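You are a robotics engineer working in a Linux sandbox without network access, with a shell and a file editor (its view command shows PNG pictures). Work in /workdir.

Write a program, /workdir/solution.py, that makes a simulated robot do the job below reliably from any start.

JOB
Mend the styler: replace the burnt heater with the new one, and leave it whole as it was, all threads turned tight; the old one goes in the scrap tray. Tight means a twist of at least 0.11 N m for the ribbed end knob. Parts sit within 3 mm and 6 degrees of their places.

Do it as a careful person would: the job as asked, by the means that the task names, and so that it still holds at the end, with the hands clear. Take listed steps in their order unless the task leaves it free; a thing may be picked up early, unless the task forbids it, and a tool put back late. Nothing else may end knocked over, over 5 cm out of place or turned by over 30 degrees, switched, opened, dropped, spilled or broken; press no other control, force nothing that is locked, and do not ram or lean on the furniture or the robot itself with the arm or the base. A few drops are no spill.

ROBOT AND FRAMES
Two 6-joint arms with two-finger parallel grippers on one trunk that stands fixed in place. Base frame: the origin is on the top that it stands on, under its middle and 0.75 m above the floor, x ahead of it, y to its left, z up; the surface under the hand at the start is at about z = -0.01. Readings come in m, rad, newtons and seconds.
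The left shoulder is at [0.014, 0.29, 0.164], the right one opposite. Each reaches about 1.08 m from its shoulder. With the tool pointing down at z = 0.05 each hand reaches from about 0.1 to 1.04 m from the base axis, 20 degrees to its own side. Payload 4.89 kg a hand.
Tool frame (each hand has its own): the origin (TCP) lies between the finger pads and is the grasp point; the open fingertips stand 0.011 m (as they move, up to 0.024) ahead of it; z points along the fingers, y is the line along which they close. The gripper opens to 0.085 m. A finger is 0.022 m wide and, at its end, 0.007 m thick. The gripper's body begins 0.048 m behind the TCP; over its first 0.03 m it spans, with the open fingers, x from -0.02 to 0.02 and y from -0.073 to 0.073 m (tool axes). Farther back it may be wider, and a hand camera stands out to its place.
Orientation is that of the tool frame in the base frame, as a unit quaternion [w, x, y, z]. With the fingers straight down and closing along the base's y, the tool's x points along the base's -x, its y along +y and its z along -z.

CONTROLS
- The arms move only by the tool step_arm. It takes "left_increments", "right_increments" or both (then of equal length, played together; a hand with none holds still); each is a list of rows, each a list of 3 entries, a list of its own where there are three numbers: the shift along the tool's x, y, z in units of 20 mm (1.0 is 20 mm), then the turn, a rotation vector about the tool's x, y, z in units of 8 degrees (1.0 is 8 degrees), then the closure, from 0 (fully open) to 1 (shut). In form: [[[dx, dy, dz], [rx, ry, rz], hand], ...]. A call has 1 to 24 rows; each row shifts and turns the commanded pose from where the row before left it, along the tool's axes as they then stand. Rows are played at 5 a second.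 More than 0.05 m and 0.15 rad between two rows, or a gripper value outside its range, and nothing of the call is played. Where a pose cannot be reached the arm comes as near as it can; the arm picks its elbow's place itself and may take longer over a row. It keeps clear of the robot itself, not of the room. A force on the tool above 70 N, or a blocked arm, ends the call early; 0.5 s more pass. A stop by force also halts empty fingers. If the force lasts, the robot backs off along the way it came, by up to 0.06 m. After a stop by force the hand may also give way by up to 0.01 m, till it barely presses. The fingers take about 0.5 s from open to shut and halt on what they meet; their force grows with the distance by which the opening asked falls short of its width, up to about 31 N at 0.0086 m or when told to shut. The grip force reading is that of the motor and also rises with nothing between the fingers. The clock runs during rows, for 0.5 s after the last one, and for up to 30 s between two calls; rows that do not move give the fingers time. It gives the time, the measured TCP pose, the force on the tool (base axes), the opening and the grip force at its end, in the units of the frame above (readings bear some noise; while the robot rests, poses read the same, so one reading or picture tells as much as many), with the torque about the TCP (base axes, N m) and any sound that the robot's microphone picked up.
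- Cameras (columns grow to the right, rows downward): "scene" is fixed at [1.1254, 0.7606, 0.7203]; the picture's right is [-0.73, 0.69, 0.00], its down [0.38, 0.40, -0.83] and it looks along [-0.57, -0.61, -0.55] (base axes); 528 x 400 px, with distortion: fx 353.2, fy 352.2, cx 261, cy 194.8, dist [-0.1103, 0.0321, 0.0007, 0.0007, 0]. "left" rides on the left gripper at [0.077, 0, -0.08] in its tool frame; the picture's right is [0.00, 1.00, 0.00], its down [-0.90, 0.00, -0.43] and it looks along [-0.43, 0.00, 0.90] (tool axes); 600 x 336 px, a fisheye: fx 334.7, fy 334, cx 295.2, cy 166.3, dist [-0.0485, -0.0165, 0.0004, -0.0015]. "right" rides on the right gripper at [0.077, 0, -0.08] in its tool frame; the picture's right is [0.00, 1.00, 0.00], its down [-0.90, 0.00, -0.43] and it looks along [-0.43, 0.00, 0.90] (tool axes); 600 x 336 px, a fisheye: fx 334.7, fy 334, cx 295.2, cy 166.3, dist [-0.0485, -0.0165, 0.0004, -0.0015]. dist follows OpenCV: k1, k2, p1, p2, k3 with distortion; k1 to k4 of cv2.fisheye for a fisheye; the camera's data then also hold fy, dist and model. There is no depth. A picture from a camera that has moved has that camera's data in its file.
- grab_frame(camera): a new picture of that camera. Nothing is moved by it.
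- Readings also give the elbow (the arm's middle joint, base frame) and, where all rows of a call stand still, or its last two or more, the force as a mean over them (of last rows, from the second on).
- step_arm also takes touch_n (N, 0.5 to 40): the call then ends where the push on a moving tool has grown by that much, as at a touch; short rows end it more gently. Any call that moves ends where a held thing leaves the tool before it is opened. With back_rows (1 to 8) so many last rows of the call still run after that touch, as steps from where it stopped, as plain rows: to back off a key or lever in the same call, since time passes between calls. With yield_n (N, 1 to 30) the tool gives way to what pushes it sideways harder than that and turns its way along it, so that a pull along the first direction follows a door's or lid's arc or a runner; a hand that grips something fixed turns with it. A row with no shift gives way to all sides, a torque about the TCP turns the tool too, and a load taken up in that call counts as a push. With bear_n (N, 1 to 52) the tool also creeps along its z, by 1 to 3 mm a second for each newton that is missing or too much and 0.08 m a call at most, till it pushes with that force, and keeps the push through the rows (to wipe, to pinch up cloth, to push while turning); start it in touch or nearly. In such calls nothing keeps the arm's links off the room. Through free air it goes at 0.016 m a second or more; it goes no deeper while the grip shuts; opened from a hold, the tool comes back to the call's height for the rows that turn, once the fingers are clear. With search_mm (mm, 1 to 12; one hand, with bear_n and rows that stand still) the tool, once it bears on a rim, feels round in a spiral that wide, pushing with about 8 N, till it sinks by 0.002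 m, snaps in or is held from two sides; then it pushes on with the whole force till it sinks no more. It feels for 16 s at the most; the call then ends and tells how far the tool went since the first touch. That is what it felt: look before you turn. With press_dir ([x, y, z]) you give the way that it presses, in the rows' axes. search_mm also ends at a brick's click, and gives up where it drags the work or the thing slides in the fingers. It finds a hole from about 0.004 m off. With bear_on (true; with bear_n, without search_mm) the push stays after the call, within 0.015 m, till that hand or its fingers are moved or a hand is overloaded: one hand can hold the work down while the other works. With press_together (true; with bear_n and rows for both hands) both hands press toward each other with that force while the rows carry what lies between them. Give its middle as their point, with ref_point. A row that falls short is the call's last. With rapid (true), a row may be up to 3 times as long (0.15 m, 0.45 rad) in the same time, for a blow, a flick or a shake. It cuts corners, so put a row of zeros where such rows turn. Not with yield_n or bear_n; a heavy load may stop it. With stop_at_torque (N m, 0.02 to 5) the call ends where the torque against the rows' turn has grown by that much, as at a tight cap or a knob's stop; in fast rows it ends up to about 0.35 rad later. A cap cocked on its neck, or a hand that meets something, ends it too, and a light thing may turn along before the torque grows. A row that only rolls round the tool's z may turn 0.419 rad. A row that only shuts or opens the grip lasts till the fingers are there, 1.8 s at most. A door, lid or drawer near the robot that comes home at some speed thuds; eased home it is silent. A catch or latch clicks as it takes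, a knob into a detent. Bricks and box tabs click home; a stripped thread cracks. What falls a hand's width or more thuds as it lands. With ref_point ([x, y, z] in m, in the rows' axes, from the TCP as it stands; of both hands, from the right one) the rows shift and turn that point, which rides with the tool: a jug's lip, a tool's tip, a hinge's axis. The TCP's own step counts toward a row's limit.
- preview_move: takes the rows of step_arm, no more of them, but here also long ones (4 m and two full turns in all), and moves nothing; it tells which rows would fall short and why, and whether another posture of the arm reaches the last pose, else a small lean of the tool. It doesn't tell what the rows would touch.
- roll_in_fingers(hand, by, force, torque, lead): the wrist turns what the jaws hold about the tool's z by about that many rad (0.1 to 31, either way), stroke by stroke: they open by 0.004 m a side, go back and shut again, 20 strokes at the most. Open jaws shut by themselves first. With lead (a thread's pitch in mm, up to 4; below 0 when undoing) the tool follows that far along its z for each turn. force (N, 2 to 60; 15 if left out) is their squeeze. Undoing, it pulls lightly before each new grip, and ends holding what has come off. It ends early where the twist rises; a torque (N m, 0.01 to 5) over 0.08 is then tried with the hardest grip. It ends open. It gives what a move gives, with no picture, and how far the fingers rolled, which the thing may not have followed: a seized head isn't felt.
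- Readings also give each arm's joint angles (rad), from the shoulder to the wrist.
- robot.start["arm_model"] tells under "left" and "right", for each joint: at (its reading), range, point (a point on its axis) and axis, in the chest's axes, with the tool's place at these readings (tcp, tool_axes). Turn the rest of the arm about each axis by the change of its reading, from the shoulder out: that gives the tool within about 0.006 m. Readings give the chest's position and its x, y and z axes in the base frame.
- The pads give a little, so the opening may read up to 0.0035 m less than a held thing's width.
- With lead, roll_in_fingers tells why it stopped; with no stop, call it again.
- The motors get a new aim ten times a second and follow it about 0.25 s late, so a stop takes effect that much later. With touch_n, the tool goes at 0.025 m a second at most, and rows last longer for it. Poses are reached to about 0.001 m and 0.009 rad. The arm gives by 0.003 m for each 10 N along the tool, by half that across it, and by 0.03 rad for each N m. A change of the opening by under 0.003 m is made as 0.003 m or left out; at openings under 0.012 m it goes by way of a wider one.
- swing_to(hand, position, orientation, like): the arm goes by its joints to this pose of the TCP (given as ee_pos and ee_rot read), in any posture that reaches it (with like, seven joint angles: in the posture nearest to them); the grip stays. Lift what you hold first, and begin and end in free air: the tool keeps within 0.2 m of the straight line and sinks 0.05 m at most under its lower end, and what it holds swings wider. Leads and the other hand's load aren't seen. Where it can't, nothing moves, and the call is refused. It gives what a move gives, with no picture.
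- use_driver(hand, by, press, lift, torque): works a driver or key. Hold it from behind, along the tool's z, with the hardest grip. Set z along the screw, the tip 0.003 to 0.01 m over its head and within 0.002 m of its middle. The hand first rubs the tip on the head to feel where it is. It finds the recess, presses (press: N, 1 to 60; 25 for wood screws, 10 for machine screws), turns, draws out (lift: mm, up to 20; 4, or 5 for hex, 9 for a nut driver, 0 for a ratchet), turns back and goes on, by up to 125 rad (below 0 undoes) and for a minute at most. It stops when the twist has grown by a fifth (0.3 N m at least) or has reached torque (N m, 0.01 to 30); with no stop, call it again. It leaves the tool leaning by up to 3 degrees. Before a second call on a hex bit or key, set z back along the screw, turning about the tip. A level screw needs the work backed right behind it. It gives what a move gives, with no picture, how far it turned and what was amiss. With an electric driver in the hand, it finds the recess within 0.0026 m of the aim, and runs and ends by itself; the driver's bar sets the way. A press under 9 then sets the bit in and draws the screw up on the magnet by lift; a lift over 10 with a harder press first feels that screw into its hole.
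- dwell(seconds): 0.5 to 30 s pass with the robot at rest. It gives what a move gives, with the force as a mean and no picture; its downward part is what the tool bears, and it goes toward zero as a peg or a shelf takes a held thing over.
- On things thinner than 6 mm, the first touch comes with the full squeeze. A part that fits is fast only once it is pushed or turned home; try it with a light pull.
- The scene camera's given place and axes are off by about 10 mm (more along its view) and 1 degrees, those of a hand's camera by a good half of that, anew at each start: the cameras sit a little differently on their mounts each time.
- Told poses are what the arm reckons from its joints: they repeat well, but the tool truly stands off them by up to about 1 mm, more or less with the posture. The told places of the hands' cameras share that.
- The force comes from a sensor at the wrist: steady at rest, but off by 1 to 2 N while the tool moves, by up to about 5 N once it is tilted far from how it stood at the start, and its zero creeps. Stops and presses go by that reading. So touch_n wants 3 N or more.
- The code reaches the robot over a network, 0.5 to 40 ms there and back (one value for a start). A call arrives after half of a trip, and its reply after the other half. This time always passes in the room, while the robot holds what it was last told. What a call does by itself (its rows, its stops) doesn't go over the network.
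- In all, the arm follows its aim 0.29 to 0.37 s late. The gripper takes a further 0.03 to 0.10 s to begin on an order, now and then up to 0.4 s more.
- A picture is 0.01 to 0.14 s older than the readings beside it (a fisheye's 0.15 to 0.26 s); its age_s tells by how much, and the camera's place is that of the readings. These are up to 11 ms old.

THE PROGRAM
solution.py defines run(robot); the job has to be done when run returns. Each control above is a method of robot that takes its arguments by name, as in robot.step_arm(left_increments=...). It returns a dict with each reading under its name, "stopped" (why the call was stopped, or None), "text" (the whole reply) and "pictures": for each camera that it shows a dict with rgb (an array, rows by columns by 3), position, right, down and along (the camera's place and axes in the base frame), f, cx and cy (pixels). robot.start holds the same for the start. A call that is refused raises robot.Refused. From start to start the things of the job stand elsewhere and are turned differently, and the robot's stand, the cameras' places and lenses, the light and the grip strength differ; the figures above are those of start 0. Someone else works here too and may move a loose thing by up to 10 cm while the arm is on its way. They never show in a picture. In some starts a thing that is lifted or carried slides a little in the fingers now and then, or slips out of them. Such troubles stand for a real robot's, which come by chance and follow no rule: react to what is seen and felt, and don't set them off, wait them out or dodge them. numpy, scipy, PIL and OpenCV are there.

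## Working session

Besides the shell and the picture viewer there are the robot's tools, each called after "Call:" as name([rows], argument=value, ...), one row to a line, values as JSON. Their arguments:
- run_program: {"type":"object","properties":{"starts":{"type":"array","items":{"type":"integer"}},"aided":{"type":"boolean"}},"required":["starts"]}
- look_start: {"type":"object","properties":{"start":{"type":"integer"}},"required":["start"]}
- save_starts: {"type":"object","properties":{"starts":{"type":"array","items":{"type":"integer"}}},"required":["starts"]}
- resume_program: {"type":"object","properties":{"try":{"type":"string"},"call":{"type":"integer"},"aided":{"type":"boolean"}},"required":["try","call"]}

Start 0 reads:
clock: 0.0
left_ee_pos: [0.4546, 0.1376, 0.4152]
left_ee_rot: [0.0, 0.0, 1.0, 0.0]
left_contact_force: [0.0, 0.0, 0.0]
left_ft_torque: [0.0, 0.0, 0.0]
left_width: 0.0851
left_grip_force: 0.2
left_joint angles: [0.342, -0.045, 0.0, 1.44, 1.395, 1.571, 0.342]
left_elbow: [0.0389, 0.4199, 0.5891]
right_ee_pos: [0.5581, -0.253, 0.3714]
right_ee_rot: [0.0, 0.0, 1.0, 0.0]
right_contact_force: [0.0, 0.0, 0.0]
right_ft_torque: [0.0, 0.0, 0.0]
right_width: 0.0851
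right_grip_force: 0.0
right_joint angles: [0.066, 0.04, 0.0, 1.468, 1.506, 1.571, 0.066]
right_elbow: [0.0772, -0.412, 0.5891]
chest position: [0.0001, 0.0, 0.1641]
chest axes: [[1.0, -0.0002, 0.0], [0.0002, 1.0, 0.0], [0.0, 0.0, 1.0]]
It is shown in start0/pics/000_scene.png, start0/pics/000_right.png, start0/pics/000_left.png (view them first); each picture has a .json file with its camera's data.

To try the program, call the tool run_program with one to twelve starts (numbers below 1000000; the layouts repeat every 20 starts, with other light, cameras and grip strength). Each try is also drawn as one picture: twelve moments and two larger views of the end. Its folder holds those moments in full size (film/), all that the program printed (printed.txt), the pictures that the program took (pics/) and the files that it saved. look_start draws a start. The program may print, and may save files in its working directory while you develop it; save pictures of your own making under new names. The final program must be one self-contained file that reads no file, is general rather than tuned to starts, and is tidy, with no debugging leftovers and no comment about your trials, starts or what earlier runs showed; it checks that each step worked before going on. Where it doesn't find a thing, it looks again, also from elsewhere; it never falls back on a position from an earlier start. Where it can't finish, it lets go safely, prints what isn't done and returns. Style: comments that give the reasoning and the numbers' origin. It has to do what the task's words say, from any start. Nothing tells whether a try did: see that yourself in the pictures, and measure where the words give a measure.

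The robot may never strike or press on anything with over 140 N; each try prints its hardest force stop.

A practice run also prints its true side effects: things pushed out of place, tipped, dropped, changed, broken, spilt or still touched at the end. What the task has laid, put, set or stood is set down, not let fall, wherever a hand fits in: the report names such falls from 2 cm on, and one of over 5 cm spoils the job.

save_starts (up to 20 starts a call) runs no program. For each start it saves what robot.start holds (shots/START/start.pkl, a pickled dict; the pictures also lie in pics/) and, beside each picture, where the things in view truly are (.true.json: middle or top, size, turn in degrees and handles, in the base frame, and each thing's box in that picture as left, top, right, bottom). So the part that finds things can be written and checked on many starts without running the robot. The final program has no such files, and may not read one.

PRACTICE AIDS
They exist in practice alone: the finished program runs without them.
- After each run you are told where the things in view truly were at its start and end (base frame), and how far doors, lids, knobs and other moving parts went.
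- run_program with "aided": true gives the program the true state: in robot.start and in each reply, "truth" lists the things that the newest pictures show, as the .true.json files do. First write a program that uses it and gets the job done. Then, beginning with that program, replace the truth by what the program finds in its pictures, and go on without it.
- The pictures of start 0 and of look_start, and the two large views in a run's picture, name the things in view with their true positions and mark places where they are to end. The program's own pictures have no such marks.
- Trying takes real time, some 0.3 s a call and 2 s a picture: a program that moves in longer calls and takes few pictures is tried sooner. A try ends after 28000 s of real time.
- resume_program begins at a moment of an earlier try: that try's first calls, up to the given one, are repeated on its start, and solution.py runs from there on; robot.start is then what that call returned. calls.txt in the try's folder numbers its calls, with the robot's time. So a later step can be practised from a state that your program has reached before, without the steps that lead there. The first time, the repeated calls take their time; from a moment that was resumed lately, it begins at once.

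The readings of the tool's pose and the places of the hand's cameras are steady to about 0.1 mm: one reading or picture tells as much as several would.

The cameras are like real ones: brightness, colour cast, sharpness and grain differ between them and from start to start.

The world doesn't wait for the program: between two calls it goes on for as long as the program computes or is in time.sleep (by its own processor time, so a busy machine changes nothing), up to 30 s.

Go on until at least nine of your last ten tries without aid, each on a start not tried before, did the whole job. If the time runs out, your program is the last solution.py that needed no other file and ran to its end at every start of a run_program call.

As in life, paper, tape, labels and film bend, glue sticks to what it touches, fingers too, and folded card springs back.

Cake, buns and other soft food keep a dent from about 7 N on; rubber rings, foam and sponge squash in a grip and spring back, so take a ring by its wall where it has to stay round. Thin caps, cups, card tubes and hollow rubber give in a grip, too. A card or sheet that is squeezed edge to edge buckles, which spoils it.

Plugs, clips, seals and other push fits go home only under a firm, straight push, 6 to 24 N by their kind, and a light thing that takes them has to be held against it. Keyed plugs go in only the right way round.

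```bash
cd /workdir; ls -laR . | head -50; cat start0/pics/*.json; nproc; free -g; python3 -c "import cv2, scipy, numpy; print(cv2.__version__, scipy.__version__, numpy.__version__)"
```

```text
.:
total 16
drwxr-xr-x  4 agent agent 4096 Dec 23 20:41 .
drwxr-xr-x 22 root  root  4096 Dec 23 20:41 ..
drwxr-xr-x  2 agent agent 4096 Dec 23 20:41 pics
drwxr-xr-x  3 agent agent 4096 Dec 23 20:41 start0

./pics:
total 8
drwxr-xr-x 2 agent agent 4096 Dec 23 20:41 .
drwxr-xr-x 4 agent agent 4096 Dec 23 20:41 ..

./start0:
total 12
drwxr-xr-x 3 agent agent 4096 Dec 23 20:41 .
drwxr-xr-x 4 agent agent 4096 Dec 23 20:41 ..
drwxr-xr-x 2 agent agent 4096 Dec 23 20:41 pics

./start0/pics:
total 852
drwxr-xr-x 2 agent agent   4096 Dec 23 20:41 .
drwxr-xr-x 3 agent agent   4096 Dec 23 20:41 ..
-rw-r--r-- 1 agent agent    273 Jan  1  1970 000_left.json
-rw-r--r-- 1 agent agent 225744 Jan  1  1970 000_left.png
-rw-r--r-- 1 agent agent    274 Jan  1  1970 000_right.json
-rw-r--r-- 1 agent agent 301055 Jan  1  1970 000_right.png
-rw-r--r-- 1 agent agent    275 Jan  1  1970 000_scene.json
-rw-r--r-- 1 agent agent 317412 Jan  1  1970 000_scene.png
{"position": [0.3767, 0.1372, 0.4958], "right": [0.0009, 1.0, 0.0013], "down": [0.9027, -0.0014, 0.4303], "along": [0.4303, 0.0009, -0.9027], "f": 334.7, "cx": 295.2, "cy": 166.3, "fy": 334.0, "dist": [-0.0485, -0.0165, 0.0004, -0.0015], "model": "fisheye", "age_s": 0.169}{"position": [0.4814, -0.2535, 0.4515], "right": [0.0007, 1.0, 0.0011], "down": [0.9029, -0.0011, 0.4297], "along": [0.4297, 0.0007, -0.9029], "f": 334.7, "cx": 295.2, "cy": 166.3, "fy": 334.0, "dist": [-0.0485, -0.0165, 0.0004, -0.0015], "model": "fisheye", "age_s": 0.183}{"position": [1.1254, 0.7606, 0.7203], "right": [-0.7277, 0.6859, 0.0], "down": [0.3788, 0.402, -0.8336], "along":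 [-0.5717, -0.6067, -0.5523], "f": 353.2, "cx": 261.0, "cy": 194.8, "fy": 352.2, "dist": [-0.1103, 0.0321, 0.0007, 0.0007, 0], "model": "radial", "age_s": 0.045}2
               total        used        free      shared  buff/cache   available
Mem:               3           0           3           0           0           3
Swap:              0           0           0
4.12.0 1.16.1 2.3.5
```

View /workdir/start0/pics/000_scene.png

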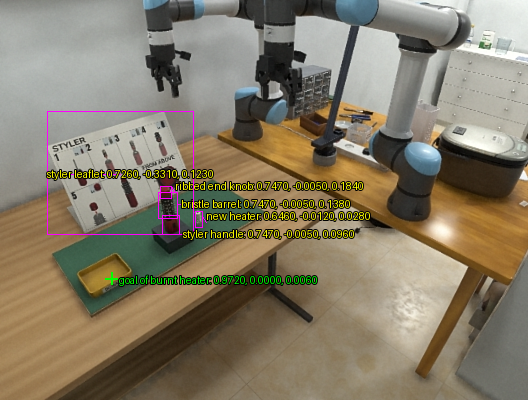

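View /workdir/start0/pics/000_right.png

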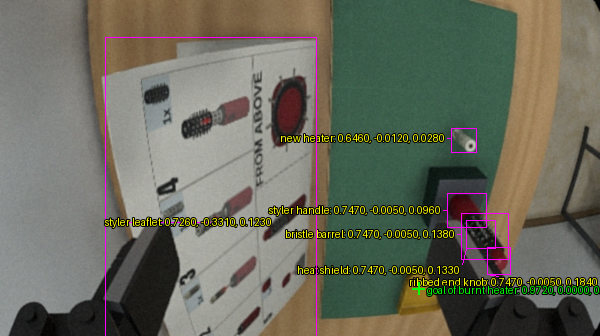

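View /workdir/start0/pics/000_left.png

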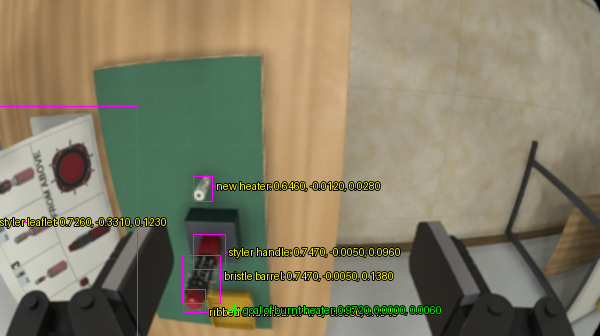

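Call:
save_starts(starts=[0,1,2,3,4,5,6,7,8,9,10,11,12,13,14,15,16,17,18,19])

```text
shots/0: start.pkl, pics/000_scene.true.json, pics/000_right.true.json, pics/000_left.true.json
shots/1: start.pkl, pics/000_scene.true.json, pics/000_right.true.json, pics/000_left.true.json
shots/2: start.pkl, pics/000_scene.true.json, pics/000_right.true.json, pics/000_left.true.json
shots/3: start.pkl, pics/000_scene.true.json, pics/000_right.true.json, pics/000_left.true.json
shots/4: start.pkl, pics/000_scene.true.json, pics/000_right.true.json, pics/000_left.true.json
shots/5: start.pkl, pics/000_scene.true.json, pics/000_right.true.json, pics/000_left.true.json
shots/6: start.pkl, pics/000_scene.true.json, pics/000_right.true.json, pics/000_left.true.json
shots/7: start.pkl, pics/000_scene.true.json, pics/000_right.true.json, pics/000_left.true.json
shots/8: start.pkl, pics/000_scene.true.json, pics/000_right.true.json, pics/000_left.true.json
shots/9: start.pkl, pics/000_scene.true.json, pics/000_right.true.json, pics/000_left.true.json
shots/10: start.pkl, pics/000_scene.true.json, pics/000_right.true.json, pics/000_left.true.json
shots/11: start.pkl, pics/000_scene.true.json, pics/000_right.true.json, pics/000_left.true.json
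shots/12: start.pkl, pics/000_scene.true.json, pics/000_right.true.json, pics/000_left.true.json
shots/13: start.pkl, pics/000_scene.true.json, pics/000_right.true.json, pics/000_left.true.json
shots/14: start.pkl, pics/000_scene.true.json, pics/000_right.true.json, pics/000_left.true.json
shots/15: start.pkl, pics/000_scene.true.json, pics/000_right.true.json, pics/000_left.true.json
shots/16: start.pkl, pics/000_scene.true.json, pics/000_right.true.json, pics/000_left.true.json
shots/17: start.pkl, pics/000_scene.true.json, pics/000_right.true.json, pics/000_left.true.json
shots/18: start.pkl, pics/000_scene.true.json, pics/000_right.true.json, pics/000_left.true.json
shots/19: start.pkl, pics/000_scene.true.json, pics/000_right.true.json, pics/000_left.true.json
```

```bash
cd /workdir; ls shots/0 shots/0/pics; cat shots/0/pics/*.true.json; python3 -c "
import pickle
s=pickle.load(open('shots/0/start.pkl','rb'))
for k,v in s.items():
    if k=='pictures':
        for c,p in v.items(): print(c,{a:(b if a!='rgb' else b.shape) for a,b in p.items()})
    else: print(k,':',v)
"
```

```text
shots/0:
pics
start.pkl

shots/0/pics:
000_left.json
000_left.png
000_left.true.json
000_right.json
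000_right.png
000_right.true.json
000_scene.json
000_scene.png
000_scene.true.json
{"time_s": 0.0, "things": [{"name": "new heater", "centre": [0.646, -0.012, 0.028], "size": [0.018, 0.017, 0.052], "yaw": -33.0, "tilt": 0, "foot_top_z": [0.002, 0.054], "box": [193, 176, 212, 201]}, {"name": "heat shield", "centre": [0.747, -0.005, 0.133], "size": [0.026, 0.026, 0.06], "yaw": 180.0, "tilt": 0, "foot_top_z": [0.103, 0.163]}, {"name": "bristle barrel", "centre": [0.747, -0.005, 0.138], "size": [0.046, 0.043, 0.07], "yaw": 180.0, "tilt": 0, "foot_top_z": [0.103, 0.173], "box": [182, 255, 220, 303]}, {"name": "ribbed end knob", "centre": [0.747, -0.005, 0.184], "size": [0.026, 0.025, 0.022], "yaw": 180.0, "tilt": 0, "foot_top_z": [0.173, 0.195], "box": [183, 289, 205, 312]}, {"name": "scrap tray", "top": [0.972, 0.0, 0.006], "size": [0.114, 0.094], "yaw": 180.0}, {"name": "styler leaflet", "centre": [0.726, -0.331, 0.123], "size": [0.42, 0.193, 0.265], "yaw": 178.0, "tilt": 0, "foot_top_z": [-0.01, 0.255], "box": [-38, 106, 137, 344]}, {"name": "styler handle", "centre": [0.747, -0.005, 0.096], "size": [0.037, 0.037, 0.181], "yaw": 180.0, "tilt": 0, "foot_top_z": [0.005, 0.186], "box": [193, 234, 225, 269]}]}{"time_s": 0.0, "things": [{"name": "new heater", "centre": [0.646, -0.012, 0.028], "size": [0.018, 0.017, 0.052], "yaw": -33.0, "tilt": 0, "foot_top_z": [0.002, 0.054], "box": [451, 128, 476, 152]}, {"name": "heat shield", "centre": [0.747, -0.005, 0.133], "size": [0.026, 0.026, 0.06], "yaw": 180.0, "tilt": 0, "foot_top_z": [0.103, 0.163], "box": [466, 220, 495, 248]}, {"name": "bristle barrel", "centre": [0.747, -0.005, 0.138], "size": [0.046, 0.043, 0.07], "yaw": 180.0, "tilt": 0, "foot_top_z": [0.103, 0.173], "box": [461, 213, 508, 259]}, {"name": "ribbed end knob", "centre":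 [0.747, -0.005, 0.184], "size": [0.026, 0.025, 0.022], "yaw": 180.0, "tilt": 0, "foot_top_z": [0.173, 0.195], "box": [487, 247, 510, 274]}, {"name": "scrap tray", "top": [0.972, 0.0, 0.006], "size": [0.114, 0.094], "yaw": 180.0}, {"name": "styler leaflet", "centre": [0.726, -0.331, 0.123], "size": [0.42, 0.193, 0.265], "yaw": 178.0, "tilt": 0, "foot_top_z": [-0.01, 0.255], "box": [105, 37, 316, 402]}, {"name": "styler handle", "centre": [0.747, -0.005, 0.096], "size": [0.037, 0.037, 0.181], "yaw": 180.0, "tilt": 0, "foot_top_z": [0.005, 0.186], "box": [447, 193, 486, 227]}]}{"time_s": 0.0, "things": [{"name": "new heater", "centre": [0.646, -0.012, 0.028], "size": [0.018, 0.017, 0.052], "yaw": -33.0, "tilt": 0, "foot_top_z": [0.002, 0.054], "box": [195, 211, 202, 227]}, {"name": "heat shield", "centre": [0.747, -0.005, 0.133], "size": [0.026, 0.026, 0.06], "yaw": 180.0, "tilt": 0, "foot_top_z": [0.103, 0.163]}, {"name": "bristle barrel", "centre": [0.747, -0.005, 0.138], "size": [0.046, 0.043, 0.07], "yaw": 180.0, "tilt": 0, "foot_top_z": [0.103, 0.173], "box": [158, 192, 177, 218]}, {"name": "ribbed end knob", "centre": [0.747, -0.005, 0.184], "size": [0.026, 0.025, 0.022], "yaw": 180.0, "tilt": 0, "foot_top_z": [0.173, 0.195], "box": [160, 186, 171, 198]}, {"name": "scrap tray", "top": [0.972, 0.0, 0.006], "size": [0.114, 0.094], "yaw": 180.0}, {"name": "styler leaflet", "centre": [0.726, -0.331, 0.123], "size": [0.42, 0.193, 0.265], "yaw": 178.0, "tilt": 0, "foot_top_z": [-0.01, 0.255], "box": [47, 111, 193, 234]}, {"name": "styler handle", "centre": [0.747, -0.005, 0.096], "size": [0.037, 0.037, 0.181], "yaw": 180.0, "tilt": 0, "foot_top_z": [0.005, 0.186], "box": [162, 215, 179, 234]}]}stopped : None
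text : clock: 0.0
left_ee_pos: [0.4546, 0.1376, 0.4152]
left_ee_rot: [0.0, 0.0, 1.0, 0.0]
left_contact_force: [0.0, 0.0, 0.0]
left_ft_torque: [0.0, 0.0, 0.0]
left_width: 0.0851
left_grip_force: 0.2
left_joint angles: [0.342, -0.045, 0.0, 1.44, 1.395, 1.571, 0.342]
left_elbow: [0.0389, 0.4199, 0.5891]
right_ee_pos: [0.5581, -0.253, 0.3714]
right_ee_rot: [0.0, 0.0, 1.0, 0.0]
right_contact_force: [0.0, 0.0, 0.0]
right_ft_torque: [0.0, 0.0, 0.0]
right_width: 0.0851
right_grip_force: 0.0
right_joint angles: [0.066, 0.04, 0.0, 1.468, 1.506, 1.571, 0.066]
right_elbow: [0.0772, -0.412, 0.5891]
chest position: [0.0001, 0.0, 0.1641]
chest axes: [[1.0, -0.0002, 0.0], [0.0002, 1.0, 0.0], [0.0, 0.0, 1.0]]
clock : 0.0
left_ee_pos : [0.4546, 0.1376, 0.4152]
left_ee_rot : [0.0, 0.0, 1.0, 0.0]
left_contact_force : [0.0, 0.0, 0.0]
left_ft_torque : [0.0, 0.0, 0.0]
left_width : 0.0851
left_grip_force : 0.2
left_joint angles : [0.342, -0.045, 0.0, 1.44, 1.395, 1.571, 0.342]
left_elbow : [0.0389, 0.4199, 0.5891]
right_ee_pos : [0.5581, -0.253, 0.3714]
right_ee_rot : [0.0, 0.0, 1.0, 0.0]
right_contact_force : [0.0, 0.0, 0.0]
right_ft_torque : [0.0, 0.0, 0.0]
right_width : 0.0851
right_grip_force : 0.0
right_joint angles : [0.066, 0.04, 0.0, 1.468, 1.506, 1.571, 0.066]
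right_elbow : [0.0772, -0.412, 0.5891]
chest position : [0.0001, 0.0, 0.1641]
chest axes : [[1.0, -0.0002, 0.0], [0.0002, 1.0, 0.0], [0.0, 0.0, 1.0]]
scene {'position': array([1.1254, 0.7606, 0.7203]), 'right': array([-0.7277,  0.6859,  0.    ]), 'down': array([ 0.3788,  0.402 , -0.8336]), 'along': array([-0.5717, -0.6067, -0.5523]), 'f': 353.2, 'cx': 261.0, 'cy': 194.8, 'fy': 352.2, 'dist': array([-0.1103,  0.0321,  0.0007,  0.0007,  0.    ]), 'model': 'radial', 'age_s': 0.045, 'rgb': (400, 528, 3)}
right {'position': array([ 0.4814, -0.2535,  0.4515]), 'right': array([7.0e-04, 1.0e+00, 1.1e-03]), 'down': array([ 0.9029, -0.0011,  0.4297]), 'along': array([ 4.297e-01,  7.000e-04, -9.029e-01]), 'f': 334.7, 'cx': 295.2, 'cy': 166.3, 'fy': 334.0, 'dist': array([-0.0485, -0.0165,  0.0004, -0.0015]), 'model': 'fisheye', 'age_s': 0.183, 'rgb': (336, 600, 3)}
left {'position': array([0.3767, 0.1372, 0.4958]), 'right': array([9.0e-04, 1.0e+00, 1.3e-03]), 'down': array([ 0.9027, -0.0014,  0.4303]), 'along': array([ 4.303e-01,  9.000e-04, -9.027e-01]), 'f': 334.7, 'cx': 295.2, 'cy': 166.3, 'fy': 334.0, 'dist': array([-0.0485, -0.0165,  0.0004, -0.0015]), 'model': 'fisheye', 'age_s': 0.169, 'rgb': (336, 600, 3)}
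arm_model : {'left': {'at': [0.34139, -0.04625, 0.0, 1.44059, 1.39434, 1.5708, 0.34139], 'range': [[-2.96706, 2.96706], [-1.65806, 1.95477], [0.0, 0.0], [0.03491, 2.86234], [-1.15192, 4.76475], [-2.96706, 2.96706], [-3.05433, 3.05433]], 'point': [[0.06, 0.42, 0.0], [0.0138, 0.29, 0.0], [0.0138, 0.29, 0.0], [0.0391, 0.42, 0.4246], [0.4028, 0.2908, 0.4934], [0.3603, 0.1711, 0.4934], [0.4545, 0.1376, 0.3934]], 'axis': [[0.0, 0.0, -1.0], [0.3348, 0.9423, 0.0], [0.0, 0.0, 0.0], [0.3348, 0.9423, 0.0], [-0.3348, -0.9423, 0.0], [0.9423, -0.3348, 0.0], [0.0, 0.0, 1.0]], 'slides': [False, False, False, False, False, False, False], 'tcp': [0.4545, 0.1376, 0.2514], 'tool_axes': [[-1.0, 0.0001, 0.0], [0.0001, 1.0, 0.0], [0.0, 0.0, -1.0]]}, 'right': {'at': [0.06615, 0.04032, 0.0, 1.4673, 1.50657, 1.57115, 0.06632], 'range': [[-2.96706, 2.96706], [-1.65806, 1.95477], [0.0, 0.0], [0.03491, 2.86234], [-1.15192, 4.76475], [-2.96706, 2.96706], [-3.05433, 3.05433]], 'point': [[0.06, -0.42, 0.0], [0.0509, -0.2823, 0.0], [0.0509, -0.2823, 0.0], [0.0766, -0.4119, 0.4247], [0.467, -0.3861, 0.4495], [0.4586, -0.2593, 0.4495], [0.5583, -0.2528, 0.3494]], 'axis': [[0.0, 0.0, 1.0], [-0.066, 0.9978, 0.0], [0.0, 0.0, 0.0], [-0.066, 0.9978, 0.0], [0.066, -0.9978, 0.0], [-0.9978, -0.066, 0.0009], [-0.0008, -0.0005, -1.0]], 'slides': [False, False, False, False, False, False, False], 'tcp': [0.5581, -0.2528, 0.2074], 'tool_axes': [[-1.0, 0.0002, 0.0008], [0.0002, 1.0, -0.0005], [-0.0008, -0.0005, -1.0]]}}
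```

```bash
cd /workdir; python3 -c "
import json,pickle,glob
import numpy as np
from PIL import Image
for i in range(20):
    d={}
    for f in glob.glob(f'shots/{i}/pics/*.true.json'):
        for t in json.load(open(f))['things']: d[t['name']]=t
    s=pickle.load(open(f'shots/{i}/start.pkl','rb'))
    print('---',i, s['left_ee_pos'], s['right_ee_pos'], s['chest position'], s['pictures']['scene']['position'])
    for n,t in d.items(): print('   ',n,t.get('centre',t.get('top')),t['size'],t['yaw'],t.get('tilt'),t.get('foot_top_z'))
ims=[Image.open(f'shots/{i}/pics/000_scene.png') for i in range(20)]
for k in range(2):
  W=Image.new('RGB',(528*4,400*3))
  for j,i in enumerate(range(k*12,min(20,k*12+12))):
    W.paste(ims[i],((j%4)*528,(j//4)*400))
  W.save(f'/tmp/scenes{k}.png')
"
```

```text
--- 0 [0.4546, 0.1376, 0.4152] [0.5581, -0.253, 0.3714] [0.0001, 0.0, 0.1641] [1.1254 0.7606 0.7203]
    new heater [0.646, -0.012, 0.028] [0.018, 0.017, 0.052] -33.0 0 [0.002, 0.054]
    heat shield [0.747, -0.005, 0.133] [0.026, 0.026, 0.06] 180.0 0 [0.103, 0.163]
    bristle barrel [0.747, -0.005, 0.138] [0.046, 0.043, 0.07] 180.0 0 [0.103, 0.173]
    ribbed end knob [0.747, -0.005, 0.184] [0.026, 0.025, 0.022] 180.0 0 [0.173, 0.195]
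    scrap tray [0.972, 0.0, 0.006] [0.114, 0.094] 180.0 None None
    styler leaflet [0.726, -0.331, 0.123] [0.42, 0.193, 0.265] 178.0 0 [-0.01, 0.255]
    styler handle [0.747, -0.005, 0.096] [0.037, 0.037, 0.181] 180.0 0 [0.005, 0.186]
--- 1 [0.5031, 0.2485, 0.3928] [0.5512, -0.2651, 0.353] [-0.0001, -0.0001, 0.164] [-0.3236  0.4907  1.2598]
    new heater [0.604, 0.116, -0.001] [0.018, 0.017, 0.052] 180.0 90 [-0.014, 0.011]
    heat shield [0.747, -0.005, 0.133] [0.026, 0.026, 0.06] 180.0 0 [0.103, 0.163]
    bristle barrel [0.747, -0.005, 0.138] [0.046, 0.043, 0.07] 180.0 0 [0.103, 0.173]
    ribbed end knob [0.747, -0.005, 0.184] [0.026, 0.025, 0.022] 180.0 0 [0.173, 0.195]
    scrap tray [0.972, 0.0, 0.006] [0.114, 0.094] 180.0 None None
    styler leaflet [0.663, -0.355, 0.123] [0.42, 0.193, 0.265] -176.0 0 [-0.01, 0.255]
    styler handle [0.747, -0.005, 0.096] [0.037, 0.037, 0.181] 180.0 0 [0.005, 0.186]
--- 2 [0.5123, 0.2287, 0.4004] [0.5288, -0.1866, 0.3794] [0.0001, 0.0, 0.164] [1.0807 0.684  0.8924]
    new heater [0.579, 0.031, 0.028] [0.018, 0.017, 0.052] -146.0 0 [0.002, 0.054]
    bristle barrel [0.747, -0.005, 0.138] [0.046, 0.043, 0.07] -180.0 0 [0.103, 0.173]
    ribbed end knob [0.747, -0.005, 0.184] [0.026, 0.025, 0.022] -180.0 0 [0.173, 0.195]
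    scrap tray [0.972, 0.0, 0.006] [0.114, 0.094] -180.0 None None
    styler handle [0.747, -0.005, 0.096] [0.037, 0.037, 0.181] -180.0 0 [0.005, 0.186]
    styler leaflet [0.808, -0.339, 0.123] [0.42, 0.193, 0.265] -176.0 0 [-0.01, 0.255]
--- 3 [0.5364, 0.1657, 0.388] [0.4395, -0.1803, 0.4394] [-0.0001, 0.0, 0.1641] [0.7695 0.5297 1.251 ]
    new heater [0.717, -0.082, 0.028] [0.018, 0.017, 0.052] 129.0 0 [0.002, 0.054]
    bristle barrel [0.747, -0.005, 0.138] [0.046, 0.043, 0.07] -180.0 0 [0.103, 0.173]
    ribbed end knob [0.747, -0.005, 0.184] [0.026, 0.025, 0.022] -180.0 0 [0.173, 0.195]
    scrap tray [0.972, 0.0, 0.006] [0.114, 0.094] -180.0 None None
    styler handle [0.747, -0.005, 0.096] [0.037, 0.037, 0.181] -180.0 0 [0.005, 0.186]
--- 4 [0.527, 0.1926, 0.3968] [0.5047, -0.244, 0.3565] [0.0001, -0.0002, 0.164] [1.1375 0.4279 1.4675]
    new heater [0.541, -0.153, 0.028] [0.018, 0.017, 0.052] -32.0 0 [0.002, 0.054]
    heat shield [0.747, -0.105, 0.133] [0.026, 0.026, 0.06] 180.0 0 [0.103, 0.163]
    bristle barrel [0.747, -0.105, 0.138] [0.046, 0.043, 0.07] 180.0 0 [0.103, 0.173]
    ribbed end knob [0.747, -0.105, 0.184] [0.026, 0.025, 0.022] 180.0 0 [0.173, 0.195]
    scrap tray [0.972, -0.1, 0.006] [0.114, 0.094] 180.0 None None
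    styler handle [0.747, -0.105, 0.096] [0.037, 0.037, 0.181] 180.0 0 [0.005, 0.186]
    styler leaflet [0.728, -0.465, 0.123] [0.42, 0.193, 0.265] -176.0 0 [-0.01, 0.255]
    green work board [0.747, -0.16, 0.019] [0.62, 0.3, 0.057] 180.0 0 [-0.01, 0.047]
--- 5 [0.4921, 0.2691, 0.3824] [0.3592, -0.1477, 0.4483] [-0.0001, -0.0001, 0.164] [0.2894 0.4624 1.4257]
    new heater [0.736, 0.076, 0.028] [0.018, 0.017, 0.052] -78.0 0 [0.002, 0.054]
    bristle barrel [0.747, -0.005, 0.138] [0.046, 0.043, 0.07] -180.0 0 [0.103, 0.173]
    ribbed end knob [0.747, -0.005, 0.184] [0.026, 0.025, 0.022] -180.0 0 [0.173, 0.195]
    scrap tray [0.972, 0.0, 0.006] [0.114, 0.094] -180.0 None None
--- 6 [0.5273, 0.1914, 0.3872] [0.5236, -0.2039, 0.3739] [0.0, 0.0001, 0.1641] [1.0614 0.575  1.0058]
    new heater [0.771, -0.084, 0.028] [0.018, 0.017, 0.052] -149.0 0 [0.002, 0.054]
    bristle barrel [0.747, -0.005, 0.138] [0.046, 0.043, 0.07] 180.0 0 [0.103, 0.173]
    ribbed end knob [0.747, -0.005, 0.184] [0.026, 0.025, 0.022] 180.0 0 [0.173, 0.195]
    scrap tray [0.972, 0.0, 0.006] [0.114, 0.094] 180.0 None None
    styler leaflet [0.711, -0.335, 0.123] [0.42, 0.193, 0.265] -177.0 0 [-0.01, 0.255]
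    styler handle [0.747, -0.005, 0.096] [0.037, 0.037, 0.181] 180.0 0 [0.005, 0.186]
--- 7 [0.5067, 0.2408, 0.3729] [0.5251, -0.199, 0.3922] [0.0001, -0.0, 0.1641] [0.9294 0.782  0.943 ]
    new heater [0.559, -0.072, 0.028] [0.018, 0.017, 0.052] -178.0 0 [0.002, 0.054]
    bristle barrel [0.747, -0.005, 0.138] [0.046, 0.043, 0.07] 180.0 0 [0.103, 0.173]
    ribbed end knob [0.747, -0.005, 0.184] [0.026, 0.025, 0.022] 180.0 0 [0.173, 0.195]
    scrap tray [0.972, 0.0, 0.006] [0.114, 0.094] 180.0 None None
    styler leaflet [0.716, -0.369, 0.123] [0.42, 0.193, 0.265] -176.0 0 [-0.01, 0.255]
    styler handle [0.747, -0.005, 0.096] [0.037, 0.037, 0.181] 180.0 0 [0.005, 0.186]
--- 8 [0.5235, 0.2017, 0.3872] [0.5143, -0.2249, 0.4193] [-0.0001, 0.0, 0.1641] [1.1866 0.5295 0.8804]
    new heater [0.547, 0.007, 0.028] [0.018, 0.017, 0.052] 2.0 0 [0.002, 0.054]
    bristle barrel [0.747, -0.005, 0.138] [0.046, 0.043, 0.07] 180.0 0 [0.103, 0.173]
    ribbed end knob [0.747, -0.005, 0.184] [0.026, 0.025, 0.022] 180.0 0 [0.173, 0.195]
    scrap tray [0.972, 0.0, 0.006] [0.114, 0.094] 180.0 None None
    styler leaflet [0.697, -0.369, 0.123] [0.42, 0.193, 0.265] -173.0 0 [-0.01, 0.255]
--- 9 [0.5029, 0.2486, 0.3991] [0.4499, -0.1509, 0.4125] [-0.0001, 0.0, 0.164] [1.143  0.243  1.0971]
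    new heater [0.646, -0.07, 0.028] [0.018, 0.017, 0.052] -99.0 0 [0.002, 0.054]
    bristle barrel [0.747, -0.005, 0.138] [0.046, 0.043, 0.07] -180.0 0 [0.103, 0.173]
    ribbed end knob [0.747, -0.005, 0.184] [0.026, 0.025, 0.022] -180.0 0 [0.173, 0.195]
    scrap tray [0.972, 0.0, 0.006] [0.114, 0.094] -180.0 None None
--- 10 [0.5648, 0.2042, 0.3458] [0.5316, -0.1797, 0.3868] [0.0002, -0.0, 0.164] [0.5025 0.4426 1.3885]
    new heater [0.622, -0.054, 0.028] [0.018, 0.017, 0.052] 153.0 0 [0.002, 0.054]
    bristle barrel [0.747, -0.005, 0.138] [0.046, 0.043, 0.07] -180.0 0 [0.103, 0.173]
    ribbed end knob [0.747, -0.005, 0.184] [0.026, 0.025, 0.022] -180.0 0 [0.173, 0.195]
    scrap tray [0.972, 0.0, 0.006] [0.114, 0.094] -180.0 None None
    styler handle [0.747, -0.005, 0.096] [0.037, 0.037, 0.181] -180.0 0 [0.005, 0.186]
    styler leaflet [0.804, -0.338, 0.123] [0.42, 0.193, 0.265] -180.0 0 [-0.01, 0.255]
--- 11 [0.5212, 0.2075, 0.3973] [0.5269, -0.1925, 0.3743] [-0.0001, -0.0001, 0.1639] [1.2191 0.1589 1.0133]
    new heater [0.639, 0.018, 0.028] [0.018, 0.017, 0.052] 52.0 0 [0.002, 0.054]
    bristle barrel [0.747, -0.005, 0.138] [0.046, 0.043, 0.07] 180.0 0 [0.103, 0.173]
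    ribbed end knob [0.747, -0.005, 0.184] [0.026, 0.025, 0.022] 180.0 0 [0.173, 0.195]
    scrap tray [0.972, 0.0, 0.006] [0.114, 0.094] 180.0 None None
    styler leaflet [0.769, -0.37, 0.123] [0.42, 0.193, 0.265] 175.0 0 [-0.01, 0.255]
    styler handle [0.747, -0.005, 0.096] [0.037, 0.037, 0.181] 180.0 0 [0.005, 0.186]
--- 12 [0.53, 0.1836, 0.3801] [0.4969, -0.2603, 0.4112] [-0.0, 0.0001, 0.1639] [0.9988 0.6759 1.0086]
    new heater [0.535, 0.075, 0.028] [0.018, 0.017, 0.052] 9.0 0 [0.002, 0.054]
    bristle barrel [0.747, -0.005, 0.138] [0.046, 0.043, 0.07] 180.0 0 [0.103, 0.173]
    ribbed end knob [0.747, -0.005, 0.184] [0.026, 0.025, 0.022] 180.0 0 [0.173, 0.195]
    scrap tray [0.972, 0.0, 0.006] [0.114, 0.094] 180.0 None None
    styler handle [0.747, -0.005, 0.096] [0.037, 0.037, 0.181] 180.0 0 [0.005, 0.186]
--- 13 [0.4563, 0.1305, 0.4314] [0.4383, -0.1821, 0.4351] [0.0, -0.0001, 0.164] [1.2538 0.7654 1.2264]
    new heater [0.696, -0.092, 0.028] [0.018, 0.017, 0.052] -81.0 0 [0.002, 0.054]
    bristle barrel [0.747, -0.005, 0.138] [0.046, 0.043, 0.07] -180.0 0 [0.103, 0.173]
    ribbed end knob [0.747, -0.005, 0.184] [0.026, 0.025, 0.022] -180.0 0 [0.173, 0.195]
    scrap tray [0.972, 0.0, 0.006] [0.114, 0.094] -180.0 None None
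--- 14 [0.5112, 0.2318, 0.3859] [0.5266, -0.194, 0.3699] [-0.0001, 0.0001, 0.1639] [-0.3912  0.4733  1.2202]
    new heater [0.58, -0.054, 0.028] [0.018, 0.017, 0.052] 117.0 0 [0.002, 0.054]
    bristle barrel [0.747, -0.005, 0.138] [0.046, 0.043, 0.07] 180.0 0 [0.103, 0.173]
    ribbed end knob [0.747, -0.005, 0.184] [0.026, 0.025, 0.022] 180.0 0 [0.173, 0.195]
    scrap tray [0.972, 0.0, 0.006] [0.114, 0.094] 180.0 None None
    styler leaflet [0.72, -0.329, 0.123] [0.42, 0.193, 0.265] -179.0 0 [-0.01, 0.255]
    styler handle [0.747, -0.005, 0.096] [0.037, 0.037, 0.181] 180.0 0 [0.005, 0.186]
--- 15 [0.456, 0.1318, 0.4199] [0.4489, -0.1527, 0.4496] [-0.0002, 0.0, 0.164] [-0.9302  0.3699  1.2797]
    new heater [0.793, -0.078, 0.028] [0.018, 0.017, 0.052] -17.0 0 [0.002, 0.054]
    bristle barrel [0.747, -0.005, 0.138] [0.046, 0.043, 0.07] 180.0 0 [0.103, 0.173]
    ribbed end knob [0.747, -0.005, 0.184] [0.026, 0.025, 0.022] 180.0 0 [0.173, 0.195]
    scrap tray [0.972, 0.0, 0.006] [0.114, 0.094] 180.0 None None
--- 16 [0.5278, 0.1901, 0.3736] [0.5112, -0.2315, 0.3483] [-0.0001, -0.0001, 0.1643] [1.2382 1.1258 1.566 ]
    new heater [0.6, -0.029, 0.028] [0.018, 0.017, 0.052] 10.0 0 [0.002, 0.054]
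    bristle barrel [0.747, -0.005, 0.138] [0.046, 0.043, 0.07] 180.0 0 [0.103, 0.173]
    ribbed end knob [0.747, -0.005, 0.184] [0.026, 0.025, 0.022] 180.0 0 [0.173, 0.195]
    scrap tray [0.972, 0.0, 0.006] [0.114, 0.094] 180.0 None None
    styler handle [0.747, -0.005, 0.096] [0.037, 0.037, 0.181] 180.0 0 [0.005, 0.186]
    styler leaflet [0.823, -0.37, 0.123] [0.42, 0.193, 0.265] -170.0 0 [-0.01, 0.255]
--- 17 [0.5295, 0.186, 0.3798] [0.443, -0.1695, 0.4461] [-0.0001, -0.0001, 0.1641] [-6.710e-02 -4.000e-04  8.578e-01]
    new heater [0.631, -0.083, 0.028] [0.018, 0.017, 0.052] 174.0 0 [0.002, 0.054]
    bristle barrel [0.747, -0.005, 0.138] [0.046, 0.043, 0.07] 180.0 0 [0.103, 0.173]
    ribbed end knob [0.747, -0.005, 0.184] [0.026, 0.025, 0.022] 180.0 0 [0.173, 0.195]
    scrap tray [0.972, 0.0, 0.006] [0.114, 0.094] 180.0 None None
    styler handle [0.747, -0.005, 0.096] [0.037, 0.037, 0.181] 180.0 0 [0.005, 0.186]
--- 18 [0.5075, 0.2392, 0.4241] [0.5188, -0.2142, 0.3616] [0.0001, -0.0, 0.1639] [1.1022 0.6812 0.8592]
    new heater [0.538, -0.049, 0.028] [0.018, 0.017, 0.052] 141.0 0 [0.002, 0.054]
    bristle barrel [0.747, -0.005, 0.138] [0.046, 0.043, 0.07] 180.0 0 [0.103, 0.173]
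    ribbed end knob [0.747, -0.005, 0.184] [0.026, 0.025, 0.022] 180.0 0 [0.173, 0.195]
    scrap tray [0.972, 0.0, 0.006] [0.114, 0.094] 180.0 None None
    styler handle [0.747, -0.005, 0.096] [0.037, 0.037, 0.181] 180.0 0 [0.005, 0.186]
--- 19 [0.4418, 0.1736, 0.4217] [0.5088, -0.2368, 0.4164] [-0.0, 0.0001, 0.1642] [0.9201 0.6143 1.1339]
    new heater [0.632, 0.081, 0.028] [0.018, 0.017, 0.052] 3.0 0 [0.002, 0.054]
    bristle barrel [0.747, -0.005, 0.138] [0.046, 0.043, 0.07] 180.0 0 [0.103, 0.173]
    ribbed end knob [0.747, -0.005, 0.184] [0.026, 0.025, 0.022] 180.0 0 [0.173, 0.195]
    scrap tray [0.972, 0.0, 0.006] [0.114, 0.094] 180.0 None None
    styler leaflet [0.637, -0.325, 0.123] [0.42, 0.193, 0.265] 179.0 0 [-0.01, 0.255]
```

View /tmp/scenes0.png

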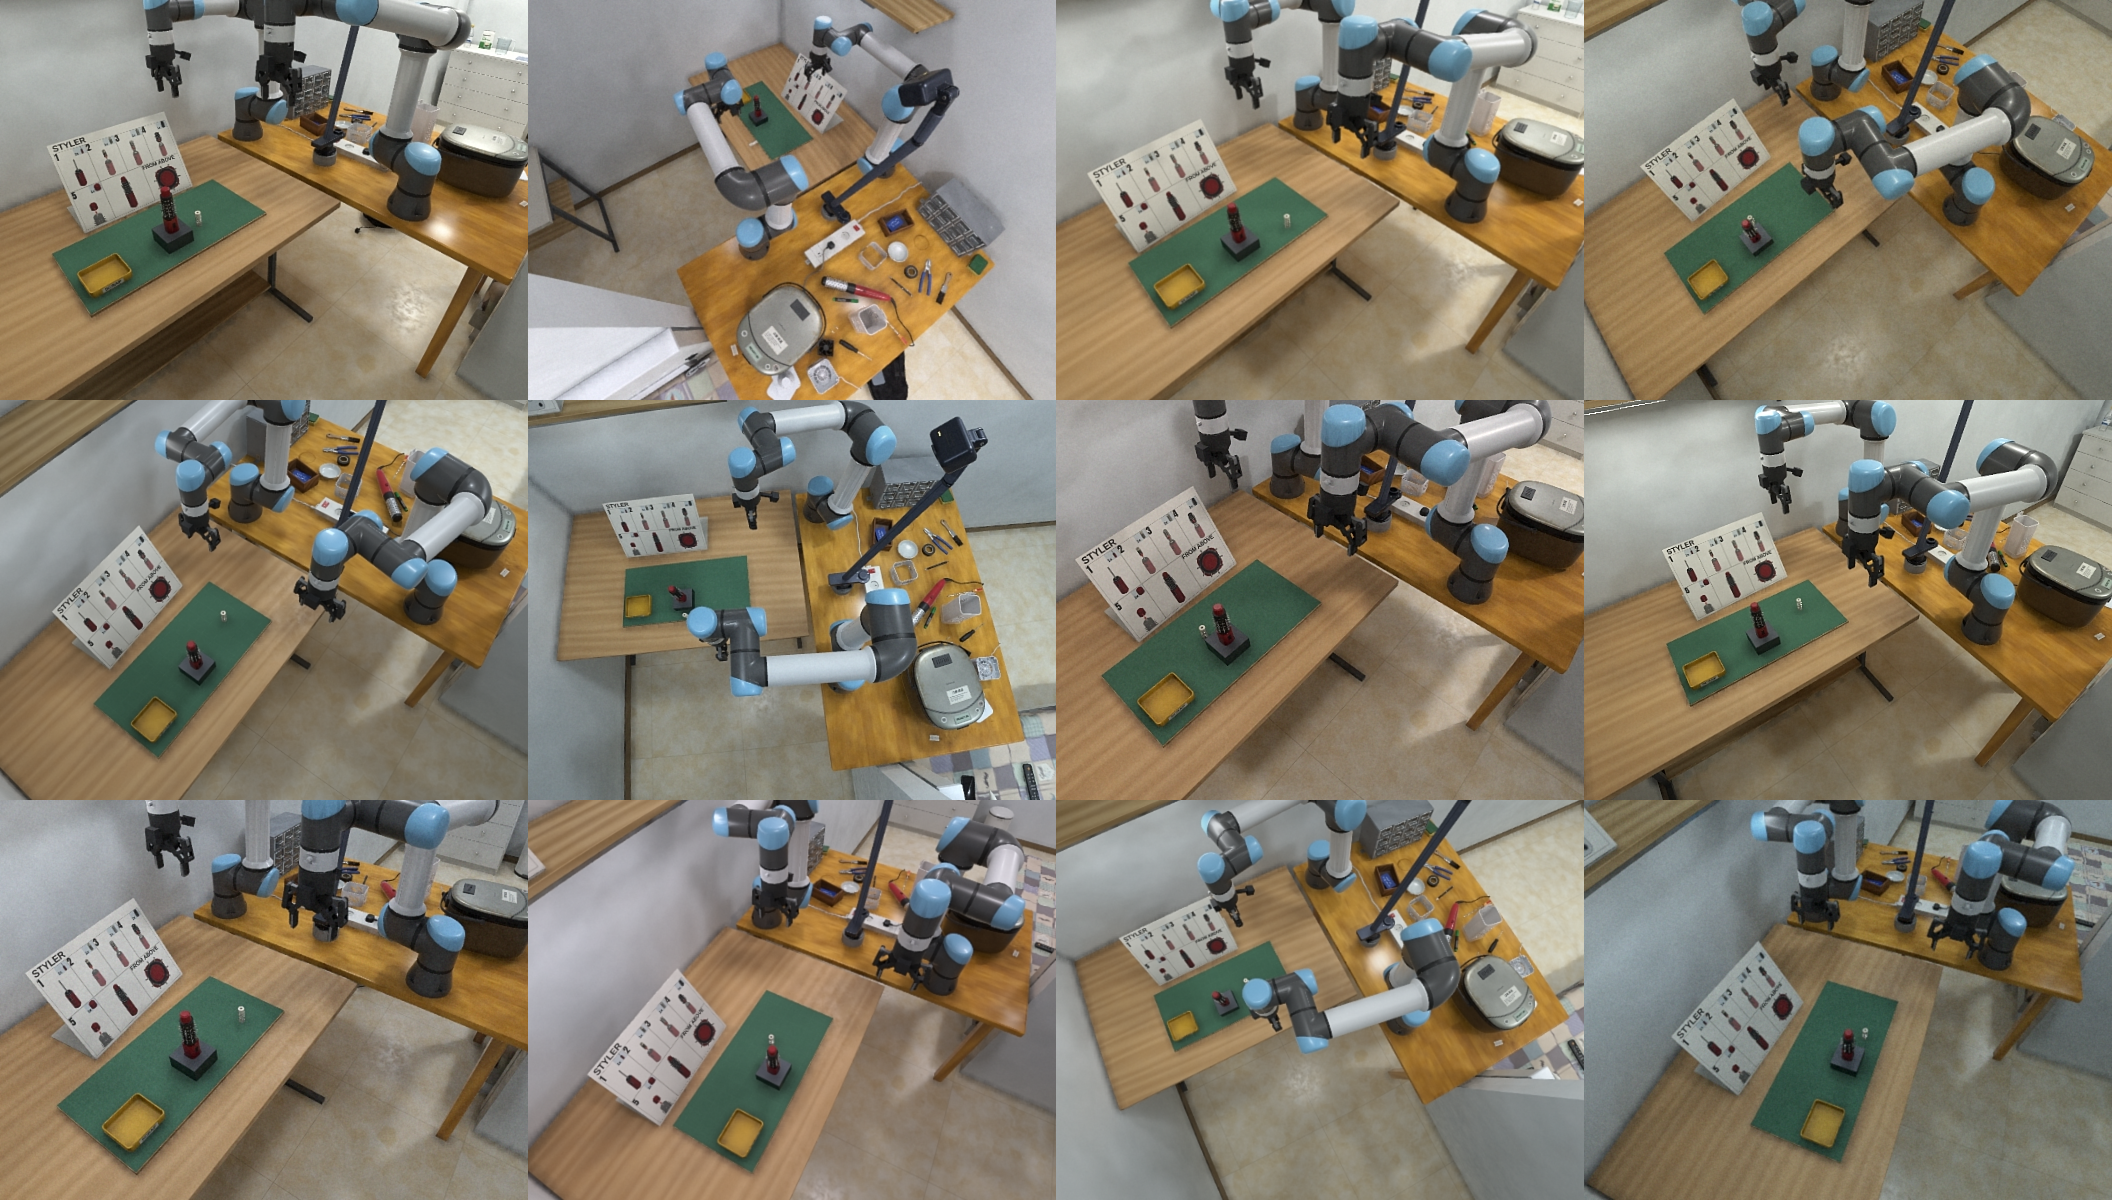

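View /tmp/scenes1.png

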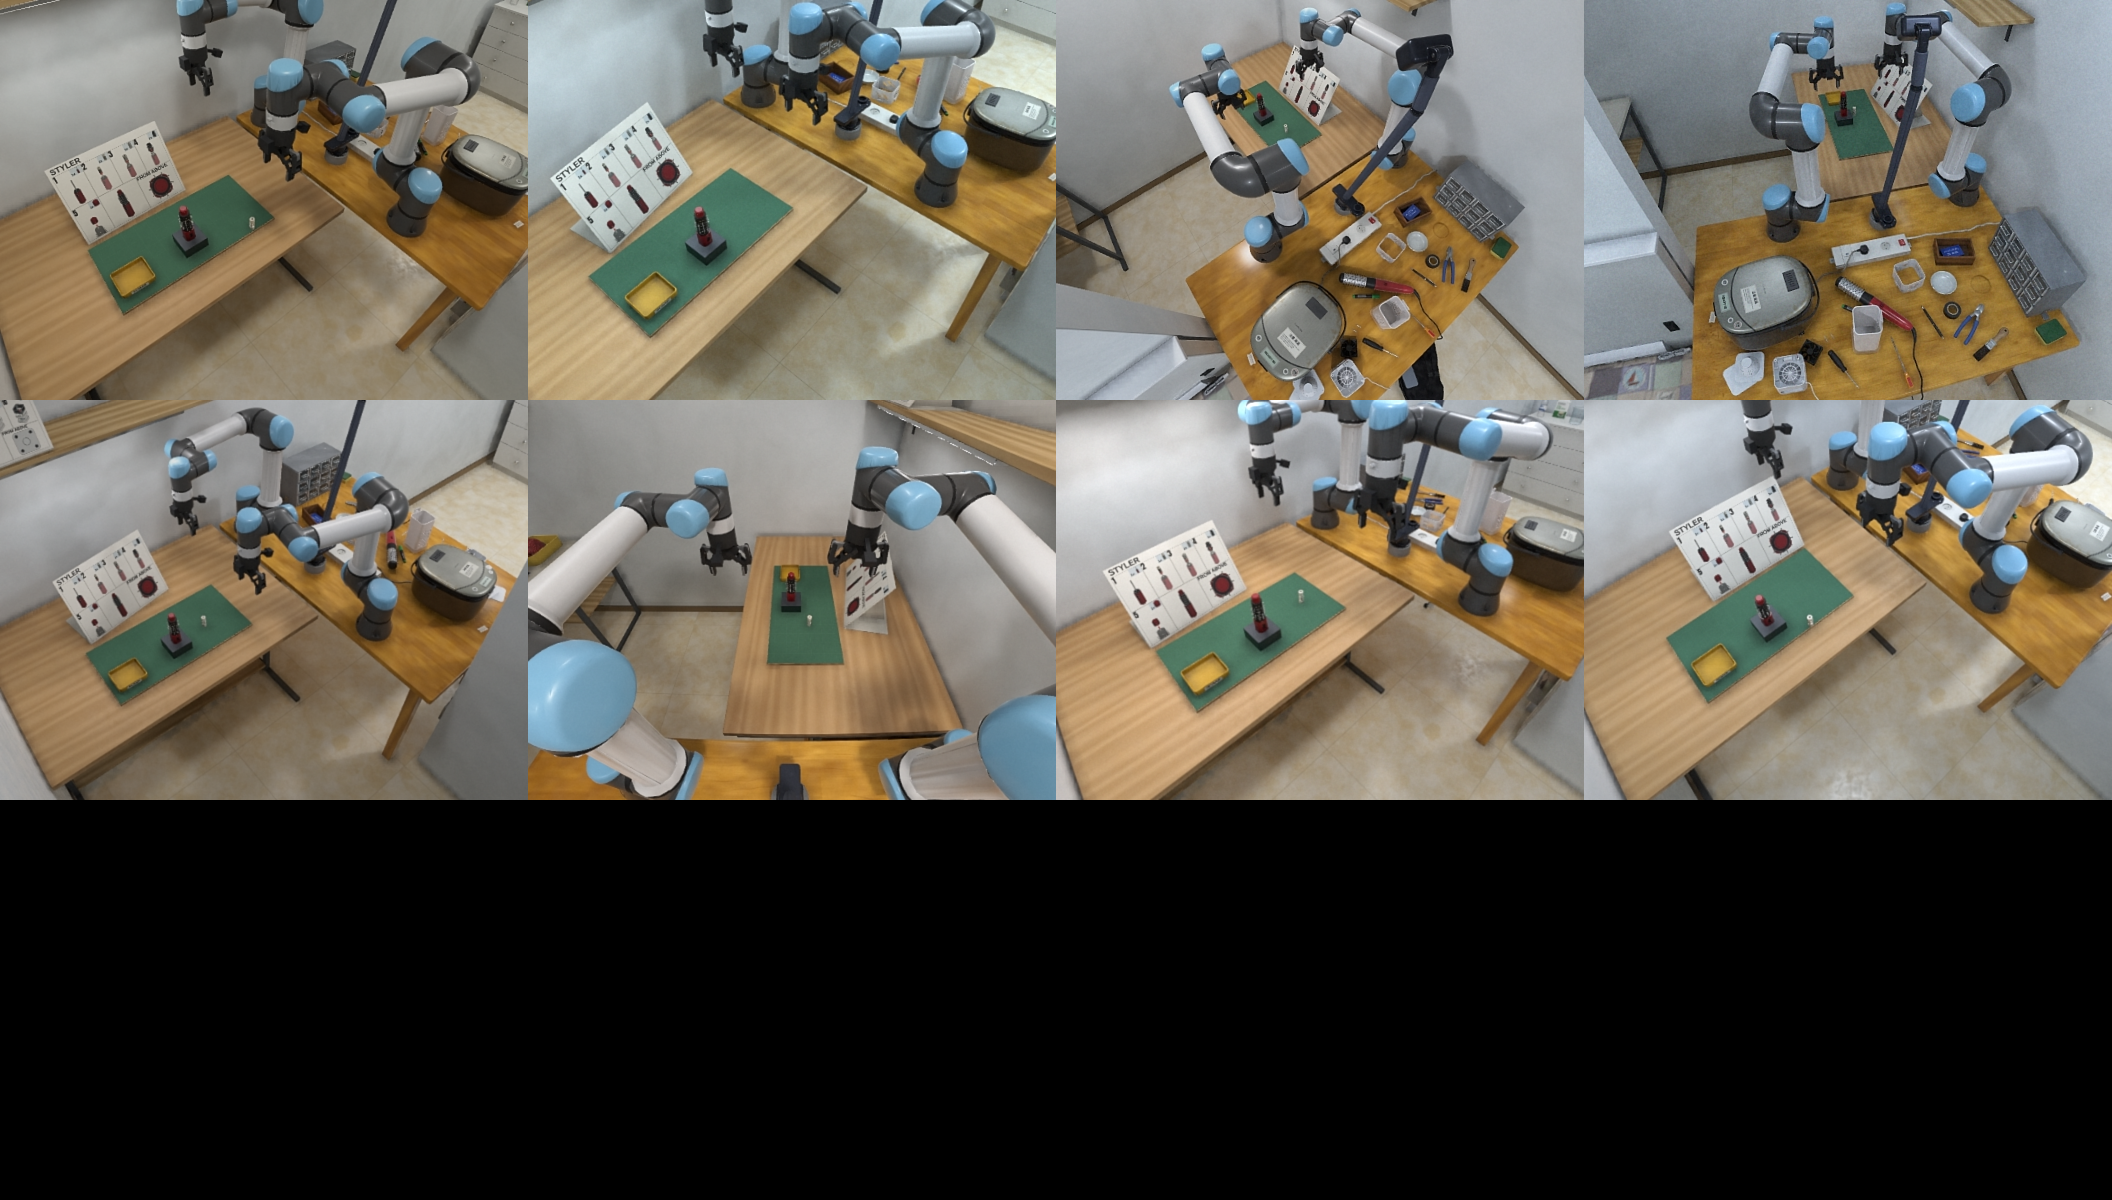

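```bash
cd /workdir; python3 -c "
from PIL import Image
W=Image.new('RGB',(1200*1,672*2))
W.paste(Image.open('shots/1/pics/000_left.png').resize((1200,672),Image.LANCZOS),(0,0))
W.paste(Image.open('shots/0/pics/000_scene.png').crop((30,95,330,263)).resize((1200,672),Image.LANCZOS),(0,672))
W.save('/tmp/a.png')
"
```

```text
(no output)
```

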